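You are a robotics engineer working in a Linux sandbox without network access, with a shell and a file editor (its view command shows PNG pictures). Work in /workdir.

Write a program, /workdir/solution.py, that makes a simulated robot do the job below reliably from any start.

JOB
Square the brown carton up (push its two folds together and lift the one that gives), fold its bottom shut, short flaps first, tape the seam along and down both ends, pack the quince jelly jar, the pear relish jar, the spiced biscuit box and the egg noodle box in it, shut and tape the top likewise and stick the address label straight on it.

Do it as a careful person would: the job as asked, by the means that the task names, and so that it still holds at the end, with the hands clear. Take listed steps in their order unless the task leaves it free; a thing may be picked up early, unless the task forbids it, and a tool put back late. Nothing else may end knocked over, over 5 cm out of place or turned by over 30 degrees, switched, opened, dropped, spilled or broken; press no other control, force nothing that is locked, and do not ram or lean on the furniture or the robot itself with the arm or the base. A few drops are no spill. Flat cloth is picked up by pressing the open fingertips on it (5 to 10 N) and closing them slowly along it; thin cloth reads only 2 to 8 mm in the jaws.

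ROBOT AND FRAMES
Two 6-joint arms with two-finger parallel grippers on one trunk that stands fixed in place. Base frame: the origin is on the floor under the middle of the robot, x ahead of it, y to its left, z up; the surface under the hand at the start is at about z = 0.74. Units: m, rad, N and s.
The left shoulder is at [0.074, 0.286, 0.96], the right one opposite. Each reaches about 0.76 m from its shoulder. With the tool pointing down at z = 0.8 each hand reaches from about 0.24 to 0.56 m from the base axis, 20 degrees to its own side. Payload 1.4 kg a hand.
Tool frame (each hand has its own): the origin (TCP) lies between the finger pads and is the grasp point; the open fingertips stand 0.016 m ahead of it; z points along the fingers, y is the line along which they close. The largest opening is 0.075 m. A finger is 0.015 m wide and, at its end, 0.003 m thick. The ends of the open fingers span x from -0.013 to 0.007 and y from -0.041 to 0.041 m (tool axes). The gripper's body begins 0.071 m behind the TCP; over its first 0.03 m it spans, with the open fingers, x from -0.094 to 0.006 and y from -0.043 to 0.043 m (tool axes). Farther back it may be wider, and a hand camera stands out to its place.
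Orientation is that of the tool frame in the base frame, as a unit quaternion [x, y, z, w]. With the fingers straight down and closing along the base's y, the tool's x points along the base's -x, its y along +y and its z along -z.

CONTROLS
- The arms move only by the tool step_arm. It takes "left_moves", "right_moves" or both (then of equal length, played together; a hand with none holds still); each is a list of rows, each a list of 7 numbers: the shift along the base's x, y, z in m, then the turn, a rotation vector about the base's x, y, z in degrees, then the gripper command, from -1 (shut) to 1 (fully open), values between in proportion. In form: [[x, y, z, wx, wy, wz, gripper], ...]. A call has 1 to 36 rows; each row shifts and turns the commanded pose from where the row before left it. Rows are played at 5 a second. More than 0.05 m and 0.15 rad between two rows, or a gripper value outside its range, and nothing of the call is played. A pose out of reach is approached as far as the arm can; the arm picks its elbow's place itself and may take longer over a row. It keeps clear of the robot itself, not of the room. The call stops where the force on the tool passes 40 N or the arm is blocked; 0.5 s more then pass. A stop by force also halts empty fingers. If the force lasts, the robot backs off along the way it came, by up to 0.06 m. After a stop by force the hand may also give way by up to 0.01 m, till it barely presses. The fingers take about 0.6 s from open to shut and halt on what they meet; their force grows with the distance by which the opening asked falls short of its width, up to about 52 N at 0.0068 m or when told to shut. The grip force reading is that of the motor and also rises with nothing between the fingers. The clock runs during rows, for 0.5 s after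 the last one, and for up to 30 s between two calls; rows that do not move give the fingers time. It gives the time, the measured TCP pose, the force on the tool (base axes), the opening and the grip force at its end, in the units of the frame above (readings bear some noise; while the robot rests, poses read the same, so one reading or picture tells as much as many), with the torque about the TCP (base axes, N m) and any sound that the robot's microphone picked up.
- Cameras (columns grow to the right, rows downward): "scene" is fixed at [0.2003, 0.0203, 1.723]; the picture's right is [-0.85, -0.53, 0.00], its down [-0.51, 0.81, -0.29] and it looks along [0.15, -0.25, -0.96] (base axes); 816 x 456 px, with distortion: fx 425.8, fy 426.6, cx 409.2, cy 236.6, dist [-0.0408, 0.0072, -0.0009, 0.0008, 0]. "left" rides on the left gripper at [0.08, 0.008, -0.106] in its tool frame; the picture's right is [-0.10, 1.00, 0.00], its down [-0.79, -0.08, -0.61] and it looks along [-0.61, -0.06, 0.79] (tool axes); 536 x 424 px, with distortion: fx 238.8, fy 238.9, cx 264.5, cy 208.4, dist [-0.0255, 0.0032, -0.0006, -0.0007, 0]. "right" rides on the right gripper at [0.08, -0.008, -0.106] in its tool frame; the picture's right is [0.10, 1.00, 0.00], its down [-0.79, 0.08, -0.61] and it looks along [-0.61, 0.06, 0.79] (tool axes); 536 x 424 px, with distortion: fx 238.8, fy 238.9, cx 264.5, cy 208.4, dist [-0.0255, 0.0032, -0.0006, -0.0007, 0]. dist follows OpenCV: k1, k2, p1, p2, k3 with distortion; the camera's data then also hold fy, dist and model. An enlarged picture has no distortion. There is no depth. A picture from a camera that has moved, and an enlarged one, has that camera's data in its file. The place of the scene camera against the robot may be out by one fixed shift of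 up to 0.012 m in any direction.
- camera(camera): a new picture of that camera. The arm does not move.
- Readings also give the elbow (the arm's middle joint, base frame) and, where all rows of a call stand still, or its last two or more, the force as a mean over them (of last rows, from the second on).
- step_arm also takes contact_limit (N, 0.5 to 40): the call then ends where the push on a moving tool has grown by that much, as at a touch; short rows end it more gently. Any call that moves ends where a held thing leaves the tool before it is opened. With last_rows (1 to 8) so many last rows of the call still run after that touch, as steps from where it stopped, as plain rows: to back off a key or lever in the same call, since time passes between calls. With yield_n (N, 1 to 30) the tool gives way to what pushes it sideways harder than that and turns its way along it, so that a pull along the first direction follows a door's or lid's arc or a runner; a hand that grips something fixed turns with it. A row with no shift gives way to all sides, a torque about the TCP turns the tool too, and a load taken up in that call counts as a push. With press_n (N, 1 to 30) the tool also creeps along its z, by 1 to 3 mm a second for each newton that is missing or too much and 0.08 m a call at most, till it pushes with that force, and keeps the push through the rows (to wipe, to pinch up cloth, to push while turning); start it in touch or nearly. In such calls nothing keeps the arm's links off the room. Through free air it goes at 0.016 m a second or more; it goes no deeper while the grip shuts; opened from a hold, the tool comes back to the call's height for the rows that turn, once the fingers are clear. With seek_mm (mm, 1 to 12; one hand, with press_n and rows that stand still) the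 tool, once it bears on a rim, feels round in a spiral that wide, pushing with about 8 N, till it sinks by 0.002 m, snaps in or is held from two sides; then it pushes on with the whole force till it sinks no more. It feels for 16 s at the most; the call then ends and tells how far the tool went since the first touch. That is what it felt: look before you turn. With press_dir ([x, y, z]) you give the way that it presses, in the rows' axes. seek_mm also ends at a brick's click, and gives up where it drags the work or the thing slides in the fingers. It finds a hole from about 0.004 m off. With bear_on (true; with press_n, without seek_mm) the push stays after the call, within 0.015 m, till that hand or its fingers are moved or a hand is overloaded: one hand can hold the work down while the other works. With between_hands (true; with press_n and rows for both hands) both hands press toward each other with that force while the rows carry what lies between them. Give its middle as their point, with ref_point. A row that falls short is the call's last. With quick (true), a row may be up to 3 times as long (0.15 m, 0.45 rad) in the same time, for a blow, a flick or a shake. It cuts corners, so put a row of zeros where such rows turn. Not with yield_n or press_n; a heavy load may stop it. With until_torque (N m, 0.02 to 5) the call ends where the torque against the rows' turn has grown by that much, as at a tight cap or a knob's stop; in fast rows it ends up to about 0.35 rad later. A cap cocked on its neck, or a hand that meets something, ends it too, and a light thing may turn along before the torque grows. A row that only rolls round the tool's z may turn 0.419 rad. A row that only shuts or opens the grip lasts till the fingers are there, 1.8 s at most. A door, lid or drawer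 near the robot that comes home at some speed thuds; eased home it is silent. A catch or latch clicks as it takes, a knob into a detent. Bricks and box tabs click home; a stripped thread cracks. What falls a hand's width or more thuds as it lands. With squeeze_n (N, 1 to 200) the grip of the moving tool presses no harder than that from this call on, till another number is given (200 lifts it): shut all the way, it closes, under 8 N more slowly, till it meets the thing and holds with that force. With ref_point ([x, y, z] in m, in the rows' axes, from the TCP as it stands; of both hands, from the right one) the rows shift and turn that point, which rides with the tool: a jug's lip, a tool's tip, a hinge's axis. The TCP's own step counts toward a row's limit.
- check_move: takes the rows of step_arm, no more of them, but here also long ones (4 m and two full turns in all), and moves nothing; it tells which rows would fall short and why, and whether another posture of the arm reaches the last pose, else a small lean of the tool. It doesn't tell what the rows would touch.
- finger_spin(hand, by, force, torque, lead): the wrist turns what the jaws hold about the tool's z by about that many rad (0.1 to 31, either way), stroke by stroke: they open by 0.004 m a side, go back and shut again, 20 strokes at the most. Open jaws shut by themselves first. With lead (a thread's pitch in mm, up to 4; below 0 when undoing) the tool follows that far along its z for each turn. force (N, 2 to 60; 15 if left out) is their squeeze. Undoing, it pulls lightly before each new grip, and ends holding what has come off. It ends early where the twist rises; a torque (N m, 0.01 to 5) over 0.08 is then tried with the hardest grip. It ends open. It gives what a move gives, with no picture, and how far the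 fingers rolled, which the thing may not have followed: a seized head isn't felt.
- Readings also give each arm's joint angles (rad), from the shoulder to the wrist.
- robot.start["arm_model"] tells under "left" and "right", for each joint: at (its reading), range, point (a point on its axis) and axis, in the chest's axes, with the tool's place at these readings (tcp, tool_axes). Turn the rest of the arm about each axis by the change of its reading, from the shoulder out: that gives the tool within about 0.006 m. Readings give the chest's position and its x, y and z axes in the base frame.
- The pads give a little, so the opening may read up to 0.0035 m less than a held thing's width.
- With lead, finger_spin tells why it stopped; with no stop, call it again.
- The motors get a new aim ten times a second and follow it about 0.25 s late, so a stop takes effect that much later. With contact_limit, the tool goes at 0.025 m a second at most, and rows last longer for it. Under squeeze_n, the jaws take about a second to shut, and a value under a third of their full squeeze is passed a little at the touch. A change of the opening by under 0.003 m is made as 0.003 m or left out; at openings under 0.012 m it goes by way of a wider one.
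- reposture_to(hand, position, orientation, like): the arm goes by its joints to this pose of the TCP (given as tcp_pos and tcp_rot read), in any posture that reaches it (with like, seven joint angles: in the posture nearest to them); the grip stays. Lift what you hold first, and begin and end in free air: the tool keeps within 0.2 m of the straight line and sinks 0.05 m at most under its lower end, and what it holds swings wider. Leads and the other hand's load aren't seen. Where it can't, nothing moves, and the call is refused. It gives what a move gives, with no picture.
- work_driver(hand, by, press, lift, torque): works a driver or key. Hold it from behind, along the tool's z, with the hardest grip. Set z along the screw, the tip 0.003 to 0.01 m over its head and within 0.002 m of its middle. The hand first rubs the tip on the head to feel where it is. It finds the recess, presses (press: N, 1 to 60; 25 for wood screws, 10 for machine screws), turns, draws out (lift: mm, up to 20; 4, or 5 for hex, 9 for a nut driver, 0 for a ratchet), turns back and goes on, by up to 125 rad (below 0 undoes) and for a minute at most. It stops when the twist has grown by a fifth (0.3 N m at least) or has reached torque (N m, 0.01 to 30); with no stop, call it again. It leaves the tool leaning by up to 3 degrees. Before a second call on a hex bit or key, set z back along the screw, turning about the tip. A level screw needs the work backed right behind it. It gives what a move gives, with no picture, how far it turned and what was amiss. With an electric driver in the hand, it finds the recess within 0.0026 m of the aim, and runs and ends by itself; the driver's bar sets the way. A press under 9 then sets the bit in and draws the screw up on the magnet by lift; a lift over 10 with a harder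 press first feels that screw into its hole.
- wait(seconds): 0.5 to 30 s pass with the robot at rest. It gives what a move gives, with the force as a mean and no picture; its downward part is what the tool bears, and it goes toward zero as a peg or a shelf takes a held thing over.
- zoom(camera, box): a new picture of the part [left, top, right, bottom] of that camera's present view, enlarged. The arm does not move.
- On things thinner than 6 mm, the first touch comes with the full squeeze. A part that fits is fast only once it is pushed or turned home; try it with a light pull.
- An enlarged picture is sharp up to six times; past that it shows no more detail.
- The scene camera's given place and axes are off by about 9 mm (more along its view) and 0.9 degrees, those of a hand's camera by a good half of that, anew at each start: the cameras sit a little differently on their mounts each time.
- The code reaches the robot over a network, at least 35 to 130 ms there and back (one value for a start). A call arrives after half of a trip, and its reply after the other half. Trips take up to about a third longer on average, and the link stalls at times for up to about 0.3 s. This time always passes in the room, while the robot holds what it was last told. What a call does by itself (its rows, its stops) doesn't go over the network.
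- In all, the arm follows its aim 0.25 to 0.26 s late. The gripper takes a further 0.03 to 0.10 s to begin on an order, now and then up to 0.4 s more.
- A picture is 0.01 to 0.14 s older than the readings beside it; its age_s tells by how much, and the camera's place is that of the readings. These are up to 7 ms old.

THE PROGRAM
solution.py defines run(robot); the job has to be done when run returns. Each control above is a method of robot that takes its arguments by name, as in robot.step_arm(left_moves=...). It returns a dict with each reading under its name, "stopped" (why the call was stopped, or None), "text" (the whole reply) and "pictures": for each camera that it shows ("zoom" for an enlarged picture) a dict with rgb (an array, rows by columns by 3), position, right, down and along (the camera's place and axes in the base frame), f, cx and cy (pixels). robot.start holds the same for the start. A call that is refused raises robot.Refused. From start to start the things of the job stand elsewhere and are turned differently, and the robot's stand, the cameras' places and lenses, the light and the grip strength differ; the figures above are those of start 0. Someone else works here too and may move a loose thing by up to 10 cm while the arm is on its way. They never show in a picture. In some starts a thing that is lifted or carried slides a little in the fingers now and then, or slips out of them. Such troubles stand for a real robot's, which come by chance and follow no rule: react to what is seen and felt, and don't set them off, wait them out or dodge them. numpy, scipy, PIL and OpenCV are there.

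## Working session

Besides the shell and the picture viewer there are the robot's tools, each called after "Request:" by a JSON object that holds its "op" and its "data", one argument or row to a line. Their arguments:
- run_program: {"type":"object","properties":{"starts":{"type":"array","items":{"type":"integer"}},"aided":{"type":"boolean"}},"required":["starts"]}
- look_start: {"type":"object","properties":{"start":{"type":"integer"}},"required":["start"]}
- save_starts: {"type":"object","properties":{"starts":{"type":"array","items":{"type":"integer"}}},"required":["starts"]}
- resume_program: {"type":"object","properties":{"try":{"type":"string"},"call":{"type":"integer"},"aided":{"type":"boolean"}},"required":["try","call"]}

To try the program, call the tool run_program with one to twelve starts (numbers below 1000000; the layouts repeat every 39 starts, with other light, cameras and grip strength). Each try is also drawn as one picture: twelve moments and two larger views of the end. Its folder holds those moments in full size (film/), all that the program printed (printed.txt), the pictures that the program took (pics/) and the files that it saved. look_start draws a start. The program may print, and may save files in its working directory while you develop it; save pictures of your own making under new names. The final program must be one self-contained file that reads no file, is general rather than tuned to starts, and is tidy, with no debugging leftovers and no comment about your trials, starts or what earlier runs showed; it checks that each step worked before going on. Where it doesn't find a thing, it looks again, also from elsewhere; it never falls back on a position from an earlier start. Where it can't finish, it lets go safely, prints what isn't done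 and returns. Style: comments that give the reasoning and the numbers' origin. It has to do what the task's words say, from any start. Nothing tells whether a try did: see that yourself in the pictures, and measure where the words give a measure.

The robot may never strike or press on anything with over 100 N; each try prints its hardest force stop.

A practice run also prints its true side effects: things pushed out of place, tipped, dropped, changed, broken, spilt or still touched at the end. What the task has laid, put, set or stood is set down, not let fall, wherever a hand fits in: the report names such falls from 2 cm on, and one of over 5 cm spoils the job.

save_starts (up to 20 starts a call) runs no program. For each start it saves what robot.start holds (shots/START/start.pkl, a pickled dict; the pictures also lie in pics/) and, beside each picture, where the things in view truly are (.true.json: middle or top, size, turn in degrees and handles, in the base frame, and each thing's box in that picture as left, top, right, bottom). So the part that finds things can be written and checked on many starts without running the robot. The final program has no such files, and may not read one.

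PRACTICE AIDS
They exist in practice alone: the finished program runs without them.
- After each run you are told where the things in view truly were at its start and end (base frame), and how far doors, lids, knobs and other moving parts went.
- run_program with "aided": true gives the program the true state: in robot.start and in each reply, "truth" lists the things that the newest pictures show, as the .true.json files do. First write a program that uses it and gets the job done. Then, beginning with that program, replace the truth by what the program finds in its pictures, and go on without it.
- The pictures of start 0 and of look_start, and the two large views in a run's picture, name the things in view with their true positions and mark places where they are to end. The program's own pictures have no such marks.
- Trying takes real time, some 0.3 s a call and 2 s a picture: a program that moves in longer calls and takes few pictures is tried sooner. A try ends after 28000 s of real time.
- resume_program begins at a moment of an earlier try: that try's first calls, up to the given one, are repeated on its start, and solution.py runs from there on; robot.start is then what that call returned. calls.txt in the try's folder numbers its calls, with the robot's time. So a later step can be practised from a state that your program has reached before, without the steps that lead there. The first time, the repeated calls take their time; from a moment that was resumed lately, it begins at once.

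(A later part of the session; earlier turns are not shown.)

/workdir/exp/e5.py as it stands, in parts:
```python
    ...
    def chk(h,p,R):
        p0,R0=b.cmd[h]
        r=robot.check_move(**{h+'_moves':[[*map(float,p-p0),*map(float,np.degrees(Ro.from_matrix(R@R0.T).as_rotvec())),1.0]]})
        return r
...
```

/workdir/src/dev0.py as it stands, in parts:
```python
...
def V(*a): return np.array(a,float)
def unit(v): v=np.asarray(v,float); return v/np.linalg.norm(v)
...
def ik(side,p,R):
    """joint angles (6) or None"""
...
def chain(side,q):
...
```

```bash
cd /workdir; R=$(ls -d runs/* | tail -1); python3 - <<E
import json,re,collections
L=json.load(open('$R/chk.json'))
c=collections.Counter(re.sub(r'[-\d.]+','#',l['text']) for l in L)
for k,v in c.most_common(12): print(v,k[:400])
E
```

```text
217 every row is in reach
28 right hand would fall short: row # (row #: the arm would meet the robot's body; short by # m and # rad; no clear posture reaches the last pose from here; it does with the tool turned by [#, #, #] rad about the base axes)
13 right hand would fall short: row # (row #: the arm would meet the robot's body; short by # m and # rad; no clear posture reaches the last pose from here)
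2 right hand would fall short: row # (row #: the arm would meet the robot's body; short by # m and # rad; another posture of the arm reaches the last pose)
```

```bash
cd /workdir; cat > tools/fitbody.py <<'E'
import sys; sys.path.insert(0,'/workdir/src')
from dev0 import *
import re
L=json.load(open('/workdir/runs/012_start2/chk.json'))
for l in L:
    p=np.array(l['p']);R=np.array(l['R'])
    m=re.search(r'short by ([\d.]+) m and ([\d.]+)',l['text'])
    q=ik('right',p,R);P,A,_,_=chain('right',q)
    l['bad']=bool(m); l['P']=P; l['q']=q; l['short']=float(m.group(1)) if m else 0
def spheres(l):
    p=np.array(l['p']);R=np.array(l['R']);P=l['P']
    S=[(p+R@V(0.08,-0.008,-0.106),0.02),(P[4],0.04),(P[3],0.04),(p+R@V(-0.044,0,-0.12),0.035),(P[4]-0.045*(np.cross(np.cross(Z,unit((P[4]-P[0])*V(1,1,0))),unit(P[4]-P[3]))),0.035)]
    for x in(-0.08,-0.01):
        for y in(-0.035,0.035): S.append((p+R@V(x,y,-0.08),0.02))
    for k in(0.25,0.5,0.75): S.append((P[3]+(P[2]-P[3])*k,0.035))
    return np.array([s[0] for s in S]),np.array([s[1] for s in S])
SS=[spheres(l) for l in L]; bad=np.array([l['bad'] for l in L])
best=[]
for xf in np.arange(0.08,0.22,0.01):
  for z0 in (0.7,0.8,0.84,0.86,0.88):
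    for z1 in (0.88,0.9,0.92,0.94):
      d=[]
      for c,r in SS:
        dd=np.hypot(np.maximum(c[:,0]-xf,0),np.maximum(np.maximum(z0-c[:,2],c[:,2]-z1),0))-r
        d.append(dd.min())
      d=np.array(d); best.append((((d<0)!=bad).sum(),xf,z0,z1,d))
best.sort(key=lambda t:t[0])
for t in best[:8]: print(t[:4])
d=best[0][4]
for l,dd in zip(L,d):
    if (dd<0)!=l['bad']: print(l['bad'],l['short'],round(dd,3),np.round(l['p'],2),np.round(l['q'],2),np.round(l['P'][4],2))
E
python3 tools/fitbody.py
```

```text
(np.int64(18), np.float64(0.13999999999999996), 0.7, 0.92)
(np.int64(18), np.float64(0.13999999999999996), 0.8, 0.92)
(np.int64(18), np.float64(0.13999999999999996), 0.84, 0.92)
(np.int64(19), np.float64(0.12999999999999998), 0.7, 0.92)
(np.int64(19), np.float64(0.13999999999999996), 0.86, 0.92)
(np.int64(19), np.float64(0.15999999999999998), 0.7, 0.88)
(np.int64(19), np.float64(0.15999999999999998), 0.8, 0.88)
(np.int64(20), np.float64(0.09999999999999999), 0.7, 0.94)
False 0 -0.004 [ 0.24 -0.2   0.77] [0.14 0.23 2.66 0.13 1.26 0.66] [ 0.27 -0.27  0.92]
True 0.067 0.045 [ 0.2  -0.26  0.97] [ 1.47 -0.67  2.58  1.36  2.63  0.73] [ 0.07 -0.2   1.07]
False 0 -0.02 [ 0.23 -0.01  0.92] [1.41 0.2  2.04 0.73 2.62 1.02] [0.11 0.01 1.04]
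False 0 -0.009 [ 0.26 -0.17  0.82] [0.98 0.35 2.24 0.69 2.24 0.39] [ 0.22 -0.07  0.96]
True 0.041 0.044 [ 0.19 -0.19  0.94] [ 0.93 -0.9   2.58  0.85  1.78 -0.17] [ 0.12 -0.22  1.1 ]
True 0.009 0.009 [ 0.3  -0.17  0.82] [1.02 0.36 2.42 0.26 2.59 0.3 ] [ 0.2  -0.07  0.93]
False 0 -0.02 [0.27 0.07 0.89] [1.35 0.42 1.92 0.31 2.55 0.79] [0.14 0.07 1.01]
True 0.012 0.042 [ 0.2  -0.27  0.96] [-0.92 -1.16  2.69  1.13  0.72  0.13] [ 0.09 -0.34  1.07]
False 0 -0.008 [ 0.27 -0.21  0.93] [ 0.07 -0.88  2.83  0.26  1.17  0.37] [ 0.19 -0.29  1.05]
False 0 -0.011 [0.2  0.03 0.94] [1.52 0.44 1.64 1.24 2.65 1.45] [0.08 0.06 1.06]
True 0.045 0.018 [ 0.29 -0.38  0.77] [-0.7   0.38  2.44  0.32  0.85 -0.94] [ 0.25 -0.46  0.92]
False 0 -0.02 [0.2  0.06 0.89] [1.37 0.11 2.25 0.15 2.2  0.92] [0.12 0.   1.03]
False 0 -0.02 [0.16 0.01 0.94] [ 1.65 -0.13  2.38  0.27  2.58  0.79] [ 0.04 -0.04  1.05]
False 0 -0.02 [ 0.18 -0.04  0.9 ] [1.54 0.59 1.71 1.37 2.52 0.88] [0.07 0.05 1.  ]
False 0 -0.02 [ 0.22 -0.02  0.81] [0.91 0.22 2.37 0.27 1.52 1.46] [ 0.23 -0.08  0.97]
False 0 -0.0 [ 0.24 -0.41  0.91] [-0.38 -0.71  2.68  0.52  1.89  0.43] [ 0.19 -0.35  1.06]
False 0 -0.007 [ 0.26 -0.21  0.88] [ 0.12 -0.47  2.67  0.42  1.2   0.22] [ 0.23 -0.28  1.04]
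False 0 -0.011 [ 0.19 -0.15  0.89] [ 1.22 -0.35  2.5   0.98  2.25  1.94] [ 0.12 -0.14  1.05]
```

```bash
cd /workdir; ls; ls runs exp src tools; cat src/dev0.py; cat mk.sh
```

```text
__pycache__
exp
mk.sh
pics
runs
shots
solution.py
src
start0
tools
view
exp:
e1.py
e2.py
e3.py
e4.py
e5.py

runs:
003_start3
004_start3
005_start7
006_start7
007_start7
008_start7
009_start7
010_start7
011_start7
012_start2

src:
dev0.py

tools:
fitbody.py
fitk.py
fk.py
mont.py
import json, math, time
import numpy as np, cv2
from scipy.spatial.transform import Rotation as Ro
np.set_printoptions(precision=4,suppress=True,linewidth=160)
def V(*a): return np.array(a,float)
def unit(v): v=np.asarray(v,float); return v/np.linalg.norm(v)
def rot(axis,deg): return Ro.from_rotvec(unit(axis)*math.radians(deg)).as_matrix()
X,Y,Z=np.eye(3)
DOWN=np.diag([-1.,1,-1])
def frame(z,x=None,y=None):
    z=unit(z)
    if x is not None:
        x=unit(np.asarray(x,float)-z*np.dot(x,z)); y=np.cross(z,x)
    else:
        y=unit(np.asarray(y,float)-z*np.dot(y,z)); x=np.cross(y,z)
    return np.column_stack([x,y,z])
LIM=np.array([[-2.583,3.019],[-1.536,2.059],[0.035,3.054],[-1.536,1.536],[0.035,3.107],[-2.059,2.059]])
def ik(side,p,R):
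    """joint angles (6) or None"""
    s=1 if side=='right' else -1
    w=p-R@V(0.044,0,0.1664)-V(0.06,-0.3*s,0.96)
    az=math.atan2(w[1],w[0]); r=math.hypot(w[0],w[1])-0.02; h=w[2]
    Q=rot(Z,-math.degrees(az))@R
    z=Q[:,2]
    q5=math.acos(np.clip(s*z[1],-1,1))
    phi=math.atan2(z[0],z[2])
    r-=0.074*math.sin(phi);h-=0.074*math.cos(phi)
    a=0.264;b=math.hypot(0.06,0.245);off=math.atan2(0.06,0.245)
    c=(r*r+h*h-a*a-b*b)/(2*a*b)
    if abs(c)>1: return None
    e=math.acos(c)
    q2=math.atan2(r,h)-math.atan2(b*math.sin(e),a+b*math.cos(e))
    q3=e+off
    q4=(phi-q2-q3+math.pi)%(2*math.pi)-math.pi
    x0=V(math.cos(phi),0,-math.sin(phi))
    q6=s*math.atan2(np.dot(np.cross(x0,Q[:,0]),z),np.dot(x0,Q[:,0]))
    return np.array([s*az,q2,q3,q4,q5,q6])
def margin(side,p,R):
    q=ik(side,p,R)
    if q is None: return -9
    return min((q-LIM[:,0]).min(),(LIM[:,1]-q).min())
class Bot:
    def __init__(s,robot):
        s.r=robot; s.last=robot.start; s.cmd={}; s.grip={}
        for h in('left','right'):
            s.cmd[h]=s.pose(h); s.grip[h]=float(np.clip(s.last[h+'_gripper_width']/0.0375-1,-1,1))
            if s.last[h+'_grasp_force']>10: s.grip[h]=-1
    def pose(s,h): return np.array(s.last[h+'_tcp_pos']),Ro.from_quat(s.last[h+'_tcp_rot']).as_matrix()
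    def force(s,h): return np.array(s.last[h+'_force'])
    def sync(s,h): s.cmd[h]=s.pose(h)
    def play(s,paths,**kw):
        """paths: hand -> list of (p,R,grip) absolute"""
        n=max(len(v) for v in paths.values())
        for i0 in range(0,n,36):
            args={}
            for h,v in paths.items():
                v=list(v)+[v[-1]]*(n-len(v))
                p0,R0=s.cmd[h]; rows=[]
                for p,R,g in v[i0:i0+36]:
                    if g is None: g=s.grip[h]
                    rows.append([*map(float,p-p0),*map(float,np.degrees(Ro.from_matrix(R@R0.T).as_rotvec())),float(g)])
                    p0,R0=p,R; s.grip[h]=g
                args[h+'_moves']=rows; s.cmd[h]=(np.array(p0),np.array(R0))
            s.last=s.r.step_arm(**args,**kw)
            if s.last['stopped']:
                print('  STOP',s.last['stopped'])
                for h in paths: s.sync(h)
                return False
        return True
    def line(s,h,p=None,R=None,g=None,step=0.03,astep=0.12,n=None,start=None):
        p0,R0=start or s.cmd[h]
        p=p0 if p is None else np.asarray(p,float); R=R0 if R is None else R
        rv=Ro.from_matrix(R@R0.T).as_rotvec()
        n=max(n or 1,math.ceil(np.linalg.norm(p-p0)/step),math.ceil(np.linalg.norm(rv)/astep))
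        return [(p0+(p-p0)*k/n,Ro.from_rotvec(rv*k/n).as_matrix()@R0,g) for k in range(1,n+1)]
    def go(s,h,p=None,R=None,g=None,step=0.03,astep=0.12,n=None,**kw):
        if p is not None and margin(h,np.asarray(p,float),s.cmd[h][1] if R is None else R)<0: print('  IK?',h,p,ik(h,np.asarray(p,float),s.cmd[h][1] if R is None else R))
        return s.play({h:s.line(h,p,R,g,step,astep,n)},**kw)
    def go2(s,L,Rr,step=0.03,**kw):
        a=s.line('left',*L,step=step);b=s.line('right',*Rr,step=step);n=max(len(a),len(b))
        return s.play({'left':s.line('left',*L,step=step,n=n),'right':s.line('right',*Rr,step=step,n=n)},**kw)
    def rel(s,h,d,**kw): return s.go(h,s.cmd[h][0]+np.asarray(d,float),**kw)
    def show(s,h,tag=''):
        p,R=s.pose(h);pc,Rc=s.cmd[h]
        print(f"{tag} t={s.last['time_s']} {h[0]} p={p} err={np.round((p-pc)*1000,1)} rerr={np.round(np.degrees(Ro.from_matrix(R@Rc.T).as_rotvec()),1)} F={s.last[h+'_force']} M={s.last[h+'_moment']} w={s.last[h+'_gripper_width']} gf={s.last[h+'_grasp_force']}")
    def cam(s,c):
        r=s.r.camera(camera=c); s.truth=r.get('truth'); return r['pictures'][c]
    def zoom(s,c,box):
        r=s.r.zoom(camera=c,box=[int(b) for b in box]); s.truth=r.get('truth'); return r['pictures']['zoom']
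    def zoom_at(s,p,half,c='scene',pic=None):
        pic=pic or s.scene
        u=project(pic,p); d=np.dot(np.asarray(p)-pic['position'],pic['along']); hh=half*pic['f']/d
        H,W=pic['rgb'].shape[:2]; hw=hh*W/H
        return s.zoom(c,[max(0,u[0]-hw),max(0,u[1]-hh),min(W,u[0]+hw),min(H,u[1]+hh)])
def project(pic,P):
    d=np.asarray(P,float)-pic['position']
    z=d@pic['along'];x=d@pic['right']/z;y=d@pic['down']/z
    if 'dist' in pic:
        k1,k2,p1,p2,k3=pic['dist'];r2=x*x+y*y;k=1+k1*r2+k2*r2*r2+k3*r2**3
        x,y=x*k+2*p1*x*y+p2*(r2+2*x*x),y*k+p1*(r2+2*y*y)+2*p2*x*y
    return np.stack([pic['cx']+pic['f']*x,pic['cy']+pic.get('fy',pic['f'])*y],-1)
def things(t): return {x['name']:x for x in t or []}
def tr(b,tag='',t=None):
    T=things(t if t is not None else b.last.get('truth'))
    s=tag
    for n,x in T.items():
        if n=='brown carton': s+=f" C={x['centre']} yaw={x['yaw']} tilt={x['tilt']} sz={x['size']}"
    for n,x in sorted(T.items()):
        if 'now' in x: s+=f" {''.join(w[:2] for w in n.split()[2:])}={x['now']}"
    print(s)
KP=V(80,80,80,10,10,10)
def chain(side,q):
    s=1 if side=='right' else -1
    R=Ro.from_rotvec([0,0,s*q[0]]).as_matrix(); o=V(0.06,-0.3*s,0.96)
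    P=[o];A=[s*Z]
    o=o+R@V(0.02,0,0)
    for k,l in((1,V(0,0,0.264)),(2,V(-0.06,0,0.245)),(3,V(0,0,0.074))):
        P.append(o);A.append(R@Y); R=R@Ro.from_rotvec([0,q[k],0]).as_matrix(); o=o+R@l
    P.append(o);A.append(s*R@X); R=R@Ro.from_rotvec([s*(q[4]-math.pi/2),0,0]).as_matrix()
    P.append(o);A.append(s*R@Z); R=R@Ro.from_rotvec([0,0,s*q[5]]).as_matrix()
    return np.array(P),np.array(A),o+R@V(0.044,0,0.1664),R
def fk(side,q): return chain(side,q)[2:]
def torques(side,q,loads):
    P,A,p,R=chain(side,q); tau=np.zeros(6)
    for at,F in loads: tau+=np.einsum('ij,ij->i',A,np.cross(at-P,F))
    return tau
def aim(side,p,R,loads=()):
    """command that makes the tool rest at (p,R) while it exerts forces F at points"""
    q=ik(side,p,R)
    return fk(side,q+torques(side,q,loads)/KP)
LOG=[]
_play=Bot.play
def play(s,paths,**kw):
    ok=_play(s,paths,**kw)
    for h in paths:
        LOG.append(dict(h=h,ok=ok,p=s.cmd[h][0].tolist(),R=s.cmd[h][1].tolist(),q=s.last[h+'_joint angles'],F=s.last[h+'_force'],M=s.last[h+'_moment'],mp=s.last[h+'_tcp_pos'],mr=s.last[h+'_tcp_rot'],truth=s.last.get('truth')))
    return ok
Bot.play=play
def dump(): json.dump(LOG,open('log.json','w'))
def ang(b):
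    for n,x in things(b.last['truth']).items():
        if n.endswith('left wall') or n.endswith('right wall'): return x['now']
        if n.endswith('back wall'): return 180-x['now']
TIP=V(-0.003,0,0.016)
def tipof(b,h):
    p,R=b.pose(h); return p+R@TIP
def restore(b,logfile):
    L=json.load(open(logfile))
    for l in L: b.cmd[l['h']]=(np.array(l['p']),np.array(l['R']))
def push(b,h):
    """force the tool exerts, from the joints' lag"""
    q=np.delete(np.array(b.last[h+'_joint angles']),2); tau=(ik(h,*b.cmd[h])-q)*KP
    P,A,p,R=chain(h,q); J=np.cross(A,p+R@TIP-P); w=1/V(1,1,1,.1,.1,.1)
    return np.linalg.lstsq(J*w[:,None],tau*w,rcond=None)[0]
def tipgo(b,h,p,R,F=None,g=None,step=0.03,**kw):
    p=np.asarray(p,float)
    if margin(h,p-R@TIP,R)<0: print('  IK!',h,p,ik(h,p-R@TIP,R))
    if F is None: return b.go(h,p-R@TIP,R,g,step=step,**kw)
    return b.go(h,*aim(h,p-R@TIP,R,[(p,np.asarray(F,float))]),g,step=step,**kw)
def carton(b):
    T=things(b.last['truth'])
    x=T.get('brown carton')
    if x: return V(*x['centre']),rot(Z,x['yaw'])@X
def arc(e,a): return e*math.cos(math.radians(a))+Z*math.sin(math.radians(a))
#!/bin/bash
# mk.sh file... : concatenates into solution.py
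cat "$@" > /workdir/solution.py; python3 -m py_compile /workdir/solution.py && echo built
```

```bash
cd /workdir; cat exp/e5.py; cat shots/7/pics/*scene*.true.json | head -150; ls shots/7 shots/7/pics
```

```text
def run(robot):
    b=Bot(robot)
    b.go('left',V(0.3,0.45,0.96),DOWN)
    b.go('right',V(0.33,-0.25,0.9),DOWN)
    def chk(h,p,R):
        p0,R0=b.cmd[h]
        r=robot.check_move(**{h+'_moves':[[*map(float,p-p0),*map(float,np.degrees(Ro.from_matrix(R@R0.T).as_rotvec())),1.0]]})
        return r
    r=chk('right',V(0.25,-0.1,0.8),frame(V(1,0.3,-1),y=Y)); print(r)
    r=chk('right',V(0.35,-0.2,0.8),DOWN); print(r)
    r=chk('right',V(0.35,-0.2,1.1),DOWN); print(r)
    out=[]
    rng=np.random.default_rng(0)
    n=0
    while n<260:
        p=V(rng.uniform(0.16,0.42),rng.uniform(-0.45,0.15),rng.uniform(0.76,1.05))
        z=unit(V(rng.uniform(-0.2,2),rng.uniform(-1,1),-1))
        R=frame(z,y=Y)@rot(Z,rng.uniform(-100,100))
        if min(margin('right',pp,RR) for pp,RR,_ in b.line('right',p,R))<0.05: continue
        n+=1
        r=chk('right',p,R)
        out.append(dict(p=p.tolist(),R=R.tolist(),text=r['text']))
    json.dump(out,open('chk.json','w'))
    b.go('right',V(0.35,-0.2,1.1),DOWN); print(b.last['text'][-500:],b.last['stopped'])
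{"time_s": 0.0, "things": [{"name": "brown carton", "centre": [0.419, -0.125, 0.742], "size": [0.19, 0.101, 0.004], "yaw": -85.0, "tilt": 0, "foot_top_z": [0.74, 0.743]}, {"name": "quince jelly jar", "centre": [0.312, 0.181, 0.782], "size": [0.051, 0.051, 0.068], "yaw": -88.0, "tilt": 0, "foot_top_z": [0.748, 0.816], "box": [278, 300, 312, 329]}, {"name": "brown carton inside", "top": [0.375, -0.129, 0.811], "size": [0.178, 0.123], "yaw": -85.0}, {"name": "pear relish jar", "centre": [0.315, 0.085, 0.782], "size": [0.051, 0.051, 0.068], "yaw": -88.0, "tilt": 0, "foot_top_z": [0.748, 0.816], "box": [329, 288, 358, 317]}, {"name": "spiced biscuit box", "centre": [0.396, 0.188, 0.776], "size": [0.075, 0.048, 0.056], "yaw": -88.0, "tilt": 0, "foot_top_z": [0.748, 0.804], "box": [264, 255, 309, 291]}, {"name": "egg noodle box", "centre": [0.4, 0.078, 0.781], "size": [0.06, 0.044, 0.066], "yaw": -88.0, "tilt": 0, "foot_top_z": [0.748, 0.814], "box": [319, 242, 358, 276]}, {"name": "address label", "centre": [0.518, 0.14, 0.823], "size": [0.076, 0.114, 0.0], "yaw": -88.0, "tilt": 0, "foot_top_z": [0.822, 0.824], "box": [269, 172, 319, 233]}, {"name": "brown carton left bottom flap", "centre": [0.336, -0.105, 0.748], "handles": [[0.312, -0.129, 0.749]], "moves": "turns", "axis": [0.1, -0.99, 0.03], "pivot": [0.37, -0.102, 0.748], "now": 0.0, "shut_open": [90.0, 0.0], "box": [401, 254, 472, 299]}, {"name": "brown carton front bottom flap", "centre": [0.335, -0.133, 0.742], "handles": [[0.306, -0.105, 0.742]], "moves": "turns", "axis": [-0.1, 1.0, 0.0], "pivot": [0.369, -0.13, 0.742], "now": 0.0, "shut_open": [90.0, 0.0], "box": [406, 256, 496, 301]}, {"name": "brown carton left wall", "centre": [0.417, -0.098, 0.748], "moves": "turns", "axis": [-1.0, -0.1, 0.0], "pivot": [0.423,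 -0.165, 0.749], "now": 2.0, "shut_open": [90.0, 0.0], "box": [385, 217, 439, 268]}, {"name": "parts board", "centre": [0.443, 0.137, 0.744], "size": [0.21, 0.33, 0.008], "yaw": -88.0, "tilt": 0, "foot_top_z": [0.74, 0.748], "box": [249, 163, 378, 341]}, {"name": "brown carton back bottom flap", "centre": [0.348, -0.268, 0.75], "handles": [[0.325, -0.301, 0.75]], "moves": "turns", "axis": [0.1, -1.0, 0.0], "pivot": [0.382, -0.264, 0.75], "now": 0.0, "shut_open": [90.0, 0.0], "box": [468, 256, 515, 280]}, {"name": "label feeder", "centre": [0.544, 0.141, 0.785], "size": [0.12, 0.118, 0.075], "yaw": -88.0, "tilt": 0, "foot_top_z": [0.748, 0.823], "box": [257, 157, 332, 221]}, {"name": "brown carton back wall", "centre": [0.432, -0.259, 0.75], "moves": "turns", "axis": [-1.0, -0.1, 0.0], "pivot": [0.441, -0.354, 0.748], "now": 178.0, "shut_open": [90.0, 0.0], "box": [512, 175, 550, 221]}, {"name": "brown carton left top flap", "centre": [0.498, -0.09, 0.748], "handles": [[0.523, -0.087, 0.748]], "moves": "turns", "axis": [-0.1, 0.99, -0.03], "pivot": [0.463, -0.093, 0.748], "now": 0.0, "shut_open": [90.0, 0.0], "box": [377, 186, 421, 224]}, {"name": "brown carton front top flap", "centre": [0.504, -0.117, 0.742], "handles": [[0.53, -0.114, 0.742]], "moves": "turns", "axis": [0.1, -1.0, 0.0], "pivot": [0.47, -0.12, 0.742], "now": 0.0, "shut_open": [90.0, 0.0], "box": [376, 185, 404, 221]}]}shots/7:
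pics
start.pkl

shots/7/pics:
000_left.json
000_left.png
000_left.true.json
000_right.json
000_right.png
000_right.true.json
000_scene.json
000_scene.png
000_scene.true.json
```

View /workdir/start0/pics/000_scene.png

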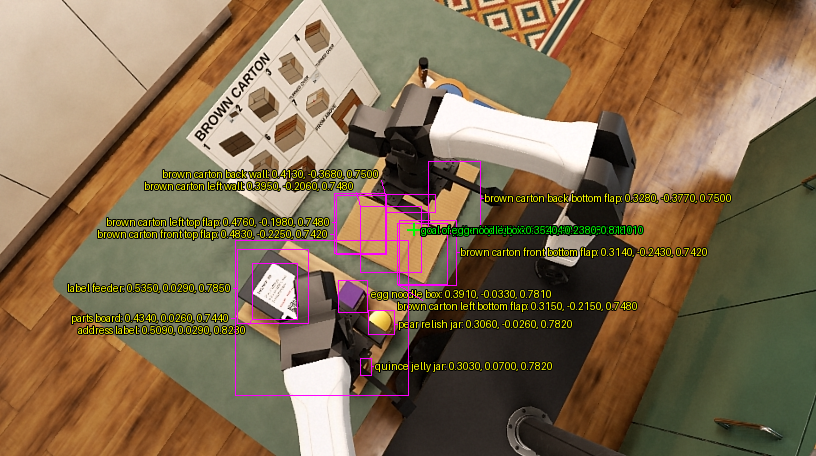

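```bash
cd /workdir; ls view runs/010_start7 runs/010_start7/*; cat runs/010_start7/printed.txt | tail -50; cat exp/e3.py exp/e4.py
```

```text
runs/010_start7/calls.txt
runs/010_start7/film.png
runs/010_start7/log.json
runs/010_start7/printed.txt
runs/010_start7/solution.py

runs/010_start7:
calls.txt
film
film.png
log.json
pics
printed.txt
solution.py

runs/010_start7/film:
00_0s.png
01_5s.png
02_11s.png
03_16s.png
04_22s.png
05_25s.png
06_25s.png
07_31s.png
08_36s.png
09_44s.png
10_49s.png
11_49s.png

runs/010_start7/pics:
033_scene.json
033_scene.png
041_zoom.json
041_zoom.png
047_zoom.json
047_zoom.png
051_zoom.json
051_zoom.png
058_zoom.json
058_zoom.png

view:
a.jpg
b.jpg
/workdir/runs/010_start7 ['src', 'shots', 'solution.py']
[ 0.4134 -0.2875  0.7562] [ 0.1553 17.8675  0.5056]
6 16 [ 0.4134 -0.2872  0.7602] [ 0.4128 -0.2875  0.7565] [ 0.1 15.1 -0. ]
 C=[0.411, -0.062, 0.742] yaw=-88.0 tilt=0 sz=[0.19, 0.101, 0.004] babofl=0.0 batofl=0.0 bawa=175.8 frbofl=0.0 frtofl=0.2
9 12 [ 0.4134 -0.2863  0.7672] [ 0.4131 -0.2887  0.7605] [-0.1 11.2  1.2]
 C=[0.411, -0.062, 0.743] yaw=-88.0 tilt=1 sz=[0.19, 0.101, 0.004] babofl=0.0 batofl=0.0 bawa=175.8 frbofl=0.0 frtofl=0.2
13 8 [ 0.4133 -0.2845  0.7765] [ 0.4132 -0.2892  0.7661] [0.2 7.7 2.4]
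 C=[0.411, -0.062, 0.745] yaw=-88.0 tilt=2 sz=[0.19, 0.101, 0.004] babofl=0.0 batofl=0.0 bawa=175.8 frbofl=0.0 frtofl=0.2
18 5 [ 0.4132 -0.2813  0.7878] [ 0.413  -0.2891  0.7783] [0.5 6.  2.1]
 C=[0.411, -0.062, 0.748] yaw=-88.0 tilt=4 sz=[0.19, 0.101, 0.004] babofl=0.0 batofl=0.0 bawa=175.8 frbofl=0.0 frtofl=0.2
25 3 [ 0.413  -0.2753  0.8031] [ 0.4133 -0.2882  0.7906] [0.3 4.8 2.7]
 C=[0.411, -0.062, 0.752] yaw=-88.0 tilt=6 sz=[0.19, 0.101, 0.004] babofl=0.0 batofl=0.0 bawa=175.8 frbofl=0.0 frtofl=0.2
35 2 [ 0.4126 -0.2635  0.8235] [ 0.4134 -0.2846  0.8093] [0.4 6.  1.8]
 C=[0.411, -0.061, 0.757] yaw=-88.0 tilt=9 sz=[0.19, 0.101, 0.004] babofl=0.0 batofl=0.0 bawa=175.8 frbofl=0.0 lebofl=0.0
45 2 [ 0.4121 -0.2484  0.8416] [ 0.4133 -0.28    0.8253] [ 1.   9.  -0.1]
 C=[0.411, -0.061, 0.762] yaw=-88.0 tilt=12 sz=[0.19, 0.101, 0.004] babofl=0.0 batofl=0.0 bawa=175.8 frbofl=0.0 lebofl=0.0
55 2 [ 0.4114 -0.2304  0.8567] [ 0.4131 -0.2757  0.8362] [ 1.5 12.9 -1.6]
 C=[0.411, -0.06, 0.765] yaw=-88.0 tilt=14 sz=[0.19, 0.101, 0.004] babofl=0.0 batofl=0.0 bawa=175.8 frbofl=0.0 lebofl=0.0
  STOP stopped in row 2 (right hand): the force on the tool passed its limit at 40 N (the readings are from after the stop); the commanded pose is now the measured one
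65 2 [ 0.4107 -0.21    0.8684] [ 0.4118 -0.2484  0.8501] [ 0.  -0.   0.1]
 C=[0.411, -0.063, 0.744] yaw=-88.0 tilt=1 sz=[0.19, 0.101, 0.004] babofl=0.0 batofl=0.0 bawa=132.8 frbofl=0.6 frtofl=0.2 lebofl=0.0 lewa=47.2
75 2 [ 0.41   -0.1879  0.8765] [ 0.4105 -0.182   0.8822] [-0.3 -0.3 -1.9]
 C=[0.412, -0.065, 0.742] yaw=-88.0 tilt=0 sz=[0.19, 0.101, 0.004] babofl=0.0 batofl=0.0 bawa=99.4 frbofl=0.6 lebofl=0.0 lewa=80.6 ribofl=-0.0 ritofl=0.0 riwa=80.6
85 2 [ 0.4092 -0.1648  0.8806] [ 0.4095 -0.1575  0.885 ] [-0.2 -1.4 -1.6]
 C=[0.412, -0.065, 0.742] yaw=-88.0 tilt=0 sz=[0.19, 0.101, 0.004] babofl=0.0 batofl=0.0 bawa=88.6 frbofl=0.6 lebofl=0.0 lewa=91.4 ribofl=-0.0 ritofl=0.0 riwa=91.4
95 2 [ 0.4083 -0.1413  0.8806] [ 0.4093 -0.1349  0.8836] [-0.4 -1.4 -1.3]
 C=[0.412, -0.066, 0.742] yaw=-88.0 tilt=0 sz=[0.19, 0.101, 0.004] babofl=0.0 batofl=0.0 bawa=78.8 frbofl=0.6 lebofl=0.0 lewa=101.2 ribofl=-0.0 ritofl=0.0 riwa=101.2
 C=[0.412, -0.065, 0.742] yaw=-88.0 tilt=0 sz=[0.19, 0.101, 0.004] babofl=0.1 batofl=0.1 bawa=135.6 lebofl=0.0 lewa=44.5 ribofl=-0.0 ritofl=-0.0 riwa=44.5
 C=[0.412, -0.065, 0.742] yaw=-88.0 tilt=0 sz=[0.19, 0.101, 0.004] babofl=0.1 batofl=0.1 bawa=135.6 lebofl=0.0 lewa=44.4 ribofl=-0.0 ritofl=-0.0 riwa=44.4
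 C=[0.412, -0.065, 0.742] yaw=-88.0 tilt=0 sz=[0.19, 0.101, 0.004] babofl=0.1 batofl=0.1 bawa=135.6 lebofl=0.0 lewa=44.4 ribofl=-0.0 ritofl=-0.0 riwa=44.4
 C=[0.412, -0.065, 0.742] yaw=-88.0 tilt=0 sz=[0.19, 0.101, 0.004] babofl=0.1 batofl=0.1 bawa=135.6 lebofl=0.0 lewa=44.4 ribofl=-0.0 ritofl=-0.0 riwa=44.4
def run(robot):
    import os; print(os.getcwd(),os.listdir('/workdir')[:3])
    b=Bot(robot); restore(b,'/workdir/runs/009_start7/log.json'); b.scene=b.cam('scene')
    c=V(0.412,-0.063,0.74); yaw=-88
    e=rot(Z,yaw)@X; t=np.cross(Z,e)
    Lf=c-0.097*e
    RR=frame(-Z-math.tan(math.radians(30))*e,x=-t)
    p0=tipof(b,'right'); print(p0,push(b,'right'))
    b.go('left',V(0.35,0.15,0.95),DOWN)
    hinge=p0-0.135*(e*math.cos(math.radians(4.3))+Z*math.sin(math.radians(4.3)))
    for a,F in ((6,16),(9,12),(13,8),(18,5),(25,3),(35,2),(45,2),(55,2),(65,2),(75,2),(85,2),(95,2)):
        pr=hinge+0.135*(e*math.cos(math.radians(a))+Z*math.sin(math.radians(a)))
        RR=frame(-Z-math.tan(math.radians(30+a*0.3))*e,x=-t)
        b.go('right',*aim('right',pr-RR@TIP,RR,[(pr,-F*unit(pr-Lf))]),step=0.015)
        print(a,F,pr,tipof(b,'right'),np.round(push(b,'right'),1));tr(b)
        if a in(25,65,95): b.zoom_at(c+0.06*e,0.2)
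    b.rel('right',0.06*e+0.05*Z); tr(b)
    for i in range(3):
        b.last=robot.wait(seconds=2); tr(b)
    b.zoom_at(c+0.06*e,0.2)
    dump()
def run(robot):
    b=Bot(robot); b.scene=b.cam('scene')
    c=V(0.412,-0.065,0.74); e=rot(Z,-88)@X; t=np.cross(Z,e)
    RR=frame(-Z-math.tan(math.radians(40))*e,x=-t)
    tipgo(b,'right',c+0.25*e+0.2*Z,RR)
    RL=frame(-Z+1.0*t+0.5*e,y=Z)
    if margin('left',c-0.105*t+0.02*Z,RL)<margin('left',c-0.105*t+0.02*Z,RL@rot(Z,180)): RL=RL@rot(Z,180)
    print(RL)
    pin=c-0.103*t+0.04*e+0.003*Z
    tipgo(b,'left',pin-0.06*t+0.15*Z,RL,g=-1)
    tipgo(b,'left',pin-0.04*t+0.03*Z,RL)
    tipgo(b,'left',pin+0.02*Z,RL)
    tipgo(b,'left',pin,RL,-4*Z,step=0.01); tr(b,'pinned')
    b.cam('left')
    tipgo(b,'left',pin+0.11*e,RL,-4*Z+2*e,step=0.01); tr(b,'dragged')
    tipgo(b,'left',pin+0.11*e,RL,-7*Z,step=0.01); tr(b,'dragged')
    b.zoom_at(c+0.06*e,0.2)
    for amax in (120,140,160):
        c,e=carton(b); c[2]=0.743; a0=ang(b); hinge=c+0.095*e
        tipgo(b,'right',hinge+0.2*arc(e,a0-25),RR)
        tipgo(b,'right',hinge+0.122*arc(e,a0-15),RR)
        path=[]
        for a in np.arange(a0-15,amax+1,6):
            path.append((hinge+0.122*arc(e,a)-RR@TIP,RR,None))
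        b.play({'right':path}); tr(b,f'at {amax}'); print(push(b,'right'))
        b.zoom_at(c+0.06*e,0.2)
        b.play({'right':path[::-2]}); tr(b,'back')
        tipgo(b,'right',hinge+0.2*arc(e,a0-25),RR); tr(b,'free')
    dump()
```

```bash
cd /workdir; ls runs/003_start3/pics runs/004_start3/pics | grep png; python3 - <<'E'
import json,glob
for s in (0,3,7,2):
  for f in glob.glob(f'shots/{s}/pics/*.true.json'):
    for t in json.load(open(f))['things']:
        if 'tape' in t['name'] or 'gun' in t['name']: print(s,f[-18:],t)
E
cat tools/mont.py
```

```text
000_left.png
000_right.png
000_scene.png
002_scene.png
003_zoom.png
004_zoom.png
005_zoom.png
006_zoom.png
007_zoom.png
008_zoom.png
009_zoom.png
010_zoom.png
011_zoom.png
012_zoom.png
000_left.png
000_right.png
000_scene.png
007_right.png
009_right.png
011_right.png
014_right.png
018_right.png
020_right.png
022_right.png
028_left.png
030_left.png
031_right.png
034_left.png
036_left.png
037_zoom.png
038_zoom.png
039_zoom.png
import sys,cv2,numpy as np
def mont(files,cols,out,scale=1.0,labels=None):
    ims=[cv2.imread(f) if isinstance(f,str) else f for f in files]
    h=max(i.shape[0] for i in ims); w=max(i.shape[1] for i in ims)
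    rows=(len(ims)+cols-1)//cols
    M=np.zeros((rows*h,cols*w,3),np.uint8)
    for k,i in enumerate(ims):
        i=i.copy()
        lab=labels[k] if labels else (files[k][-28:] if isinstance(files[k],str) else str(k))
        cv2.putText(i,lab,(4,14),0,0.45,(0,0,0),3);cv2.putText(i,lab,(4,14),0,0.45,(0,255,255),1)
        r,c=divmod(k,cols); M[r*h:r*h+i.shape[0],c*w:c*w+i.shape[1]]=i
    if scale!=1: M=cv2.resize(M,None,fx=scale,fy=scale,interpolation=cv2.INTER_AREA if scale<1 else cv2.INTER_CUBIC)
    cv2.imwrite(out,M)
if __name__=='__main__':
    mont(sys.argv[4:],int(sys.argv[2]),sys.argv[1],float(sys.argv[3]))
```

```bash
cd /workdir; python3 tools/mont.py view/a.jpg 3 1.0 runs/004_start3/pics/0{07,09,11,14,18,20}_right.png; python3 - <<'E'
import json,glob
names=set()
for f in glob.glob(f'shots/*/pics/*.true.json'):
    for t in json.load(open(f))['things']:
        names.add(t['name'])
print(names)
E
cat runs/004_start3/printed.txt | head -30; cat exp/e1.py
```

```text
{'brown carton back bottom flap', 'brown carton right wall', 'quince jelly jar', 'brown carton left wall', 'brown carton back wall', 'blue tape gun', 'parts board', 'pear relish jar', 'egg noodle box', 'brown carton', 'spiced biscuit box', 'brown carton left top flap', 'brown carton front bottom flap', 'label feeder', 'brown carton inside', 'address label', 'brown carton front top flap', 'brown carton right bottom flap', 'brown carton back top flap', 'brown carton left bottom flap'}
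still t=1.0 r p=[ 0.33   -0.2166  0.9658] err=[ 0.1 -0.2  0. ] rerr=[0. 0. 0.] F=[0.1, -0.8, -0.4] M=[0.01, 0.02, 0.01] w=0.0749 gf=0.1
still t=2.0 r p=[ 0.33   -0.2166  0.9658] err=[ 0.1 -0.2  0. ] rerr=[0. 0. 0.] F=[1.0, 0.0, -0.4] M=[0.01, 0.0, 0.04] w=0.0749 gf=0.1
still t=3.1 r p=[ 0.33   -0.2166  0.9658] err=[ 0.1 -0.2  0. ] rerr=[0. 0. 0.] F=[-0.7, 0.5, -0.1] M=[0.02, -0.02, 0.0] w=0.0749 gf=0.1
 t=6.1 r p=[ 0.3995 -0.5481  0.933 ] err=[-0.5  1.9  3. ] rerr=[-0.7 -0.3 -0.2] F=[-6.4, 3.9, -2.7] M=[-0.06, 0.0, -0.05] w=0.0749 gf=0.1
  IK? right [ 0.5  -0.55  0.88] None
 t=7.1 r p=[ 0.4489 -0.5567  0.9091] err=[-51.1  -6.7  29.1] rerr=[-1.7 -2.2  0.1] F=[-9.1, 5.0, -3.3] M=[-0.15, -0.23, 0.07] w=0.0749 gf=0.0
  IK? right [ 0.56 -0.55  0.87] None
 t=8.0 r p=[ 0.4488 -0.5548  0.9067] err=[-111.2   -4.8   36.7] rerr=[-1.5 -1.8  0.1] F=[-3.2, 2.9, -1.5] M=[-0.12, -0.15, 0.03] w=0.0749 gf=0.2
 t=9.8 r p=[ 0.3063 -0.5494  0.9044] err=[-113.7    0.6   34.4] rerr=[-0.3  0.5  0. ] F=[5.8, -3.8, 0.3] M=[0.02, 0.06, -0.11] w=0.0749 gf=0.0
 t=11.1 r p=[ 0.2174 -0.55    0.9048] err=[-112.6    0.    34.8] rerr=[-0.5  0.3  0. ] F=[3.8, -2.8, 0.0] M=[0.0, 0.07, -0.08] w=0.0749 gf=0.1
 t=16.8 r p=[ 0.3873 -0.4385  0.8412] err=[-112.7    1.5   41.2] rerr=[-0.6 -0.2  0.7] F=[-1.9, 1.6, 1.2] M=[0.01, 0.02, 0.05] w=0.0749 gf=0.0
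 t=18.7 r p=[ 0.3841 -0.4388  0.8238] err=[-115.9    1.2   33.8] rerr=[ 0.4  0.9 -0.1] F=[-0.5, -1.4, -0.9] M=[0.06, -0.03, 0.03] w=0.0749 gf=0.0
 t=20.5 r p=[ 0.2655 -0.4597  0.8252] err=[-114.5    0.3   35.2] rerr=[-0.4  0.9 -0.4] F=[3.4, -0.1, 0.0] M=[-0.03, 0.06, -0.05] w=0.0749 gf=0.1
 t=29.6 l p=[0.3974 0.1211 0.9985] err=[-2.6  1.1 -1.5] rerr=[0.4 0.3 0.7] F=[-5.2, 0.2, -1.6] M=[0.07, 0.09, 0.07] w=0.0749 gf=0.0
 t=31.9 r p=[ 0.262  -0.1017  0.9887] err=[-118.    -1.7   38.7] rerr=[ 0.2 -0.3  0. ] F=[-1.2, -2.7, -1.5] M=[0.04, 0.02, 0.06] w=0.0 gf=37.6
 t=35.6 r p=[ 0.2656 -0.0989  0.984 ] err=[-114.4    1.1   34. ] rerr=[-0.  -0.2 -0.6] F=[1.1, 0.8, 1.6] M=[0.01, -0.03, -0.06] w=0.0742 gf=0.1
 t=37.7 r p=[ 0.2651 -0.0989  0.9838] err=[-114.9    1.1   33.8] rerr=[-0.  -0.2 -0.3] F=[0.8, 2.0, 0.6] M=[-0.03, -0.02, 0.02] w=0.0 gf=40.1
def run(robot):
    b=Bot(robot); b.scene=robot.start['pictures']['scene']
    g=V(0.432,-0.552,0.777)
    for i in range(3):
        b.go('right',n=2); b.show('right','still')
    # gun from above
    b.go('right',V(0.40,-0.55,0.93),rot(Y,25)@DOWN if margin('right',V(0.40,-0.55,0.93),rot(Y,25)@DOWN)>0 else DOWN); b.show('right')
    b.go('right',V(0.50,-0.55,0.88),DOWN); b.show('right')
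    b.cam('right')
    b.go('right',V(0.56,-0.55,0.87),DOWN); b.show('right')
    b.cam('right')
    b.go('right',V(0.42,-0.55,0.87),DOWN); b.show('right')
    b.cam('right')
    b.go('right',V(0.33,-0.55,0.87),DOWN); b.show('right')
    b.cam('right')
    # from the left side
    b.go('right',V(0.45,-0.40,0.93),DOWN)
    b.go('right',V(0.50,-0.44,0.80),rot(Z,-90)@DOWN); b.show('right')
    b.cam('right')
    b.go('right',V(0.50,-0.44,0.79),rot(X,-35)@rot(Z,-90)@DOWN); b.show('right')
    b.cam('right')
    b.go('right',V(0.38,-0.46,0.79),rot(X,-35)@rot(Z,-90)@DOWN); b.show('right')
    b.cam('right')
    # gripper seen by the other hand
    b.go('right',V(0.40,-0.30,0.95),DOWN)
    b.go('right',V(0.38,-0.10,0.95),DOWN)
    b.go('left',V(0.40,0.12,1.0),rot(X,-55)@rot(Z,-90)@DOWN); b.show('left')
    b.cam('left')
    b.go('right',g=-1,n=5); b.show('right')
    b.cam('left'); b.cam('right')
    b.go('right',R=rot(Z,90)@DOWN,g=1); b.show('right')
    b.cam('left')
    b.go('right',g=-1,n=5); b.show('right')
    b.cam('left')
    b.zoom_at(b.pose('right')[0],0.12)
    b.zoom_at(g+V(0.06,0,0),0.1)
    b.zoom_at(g+V(-0.08,0,0),0.1)
```

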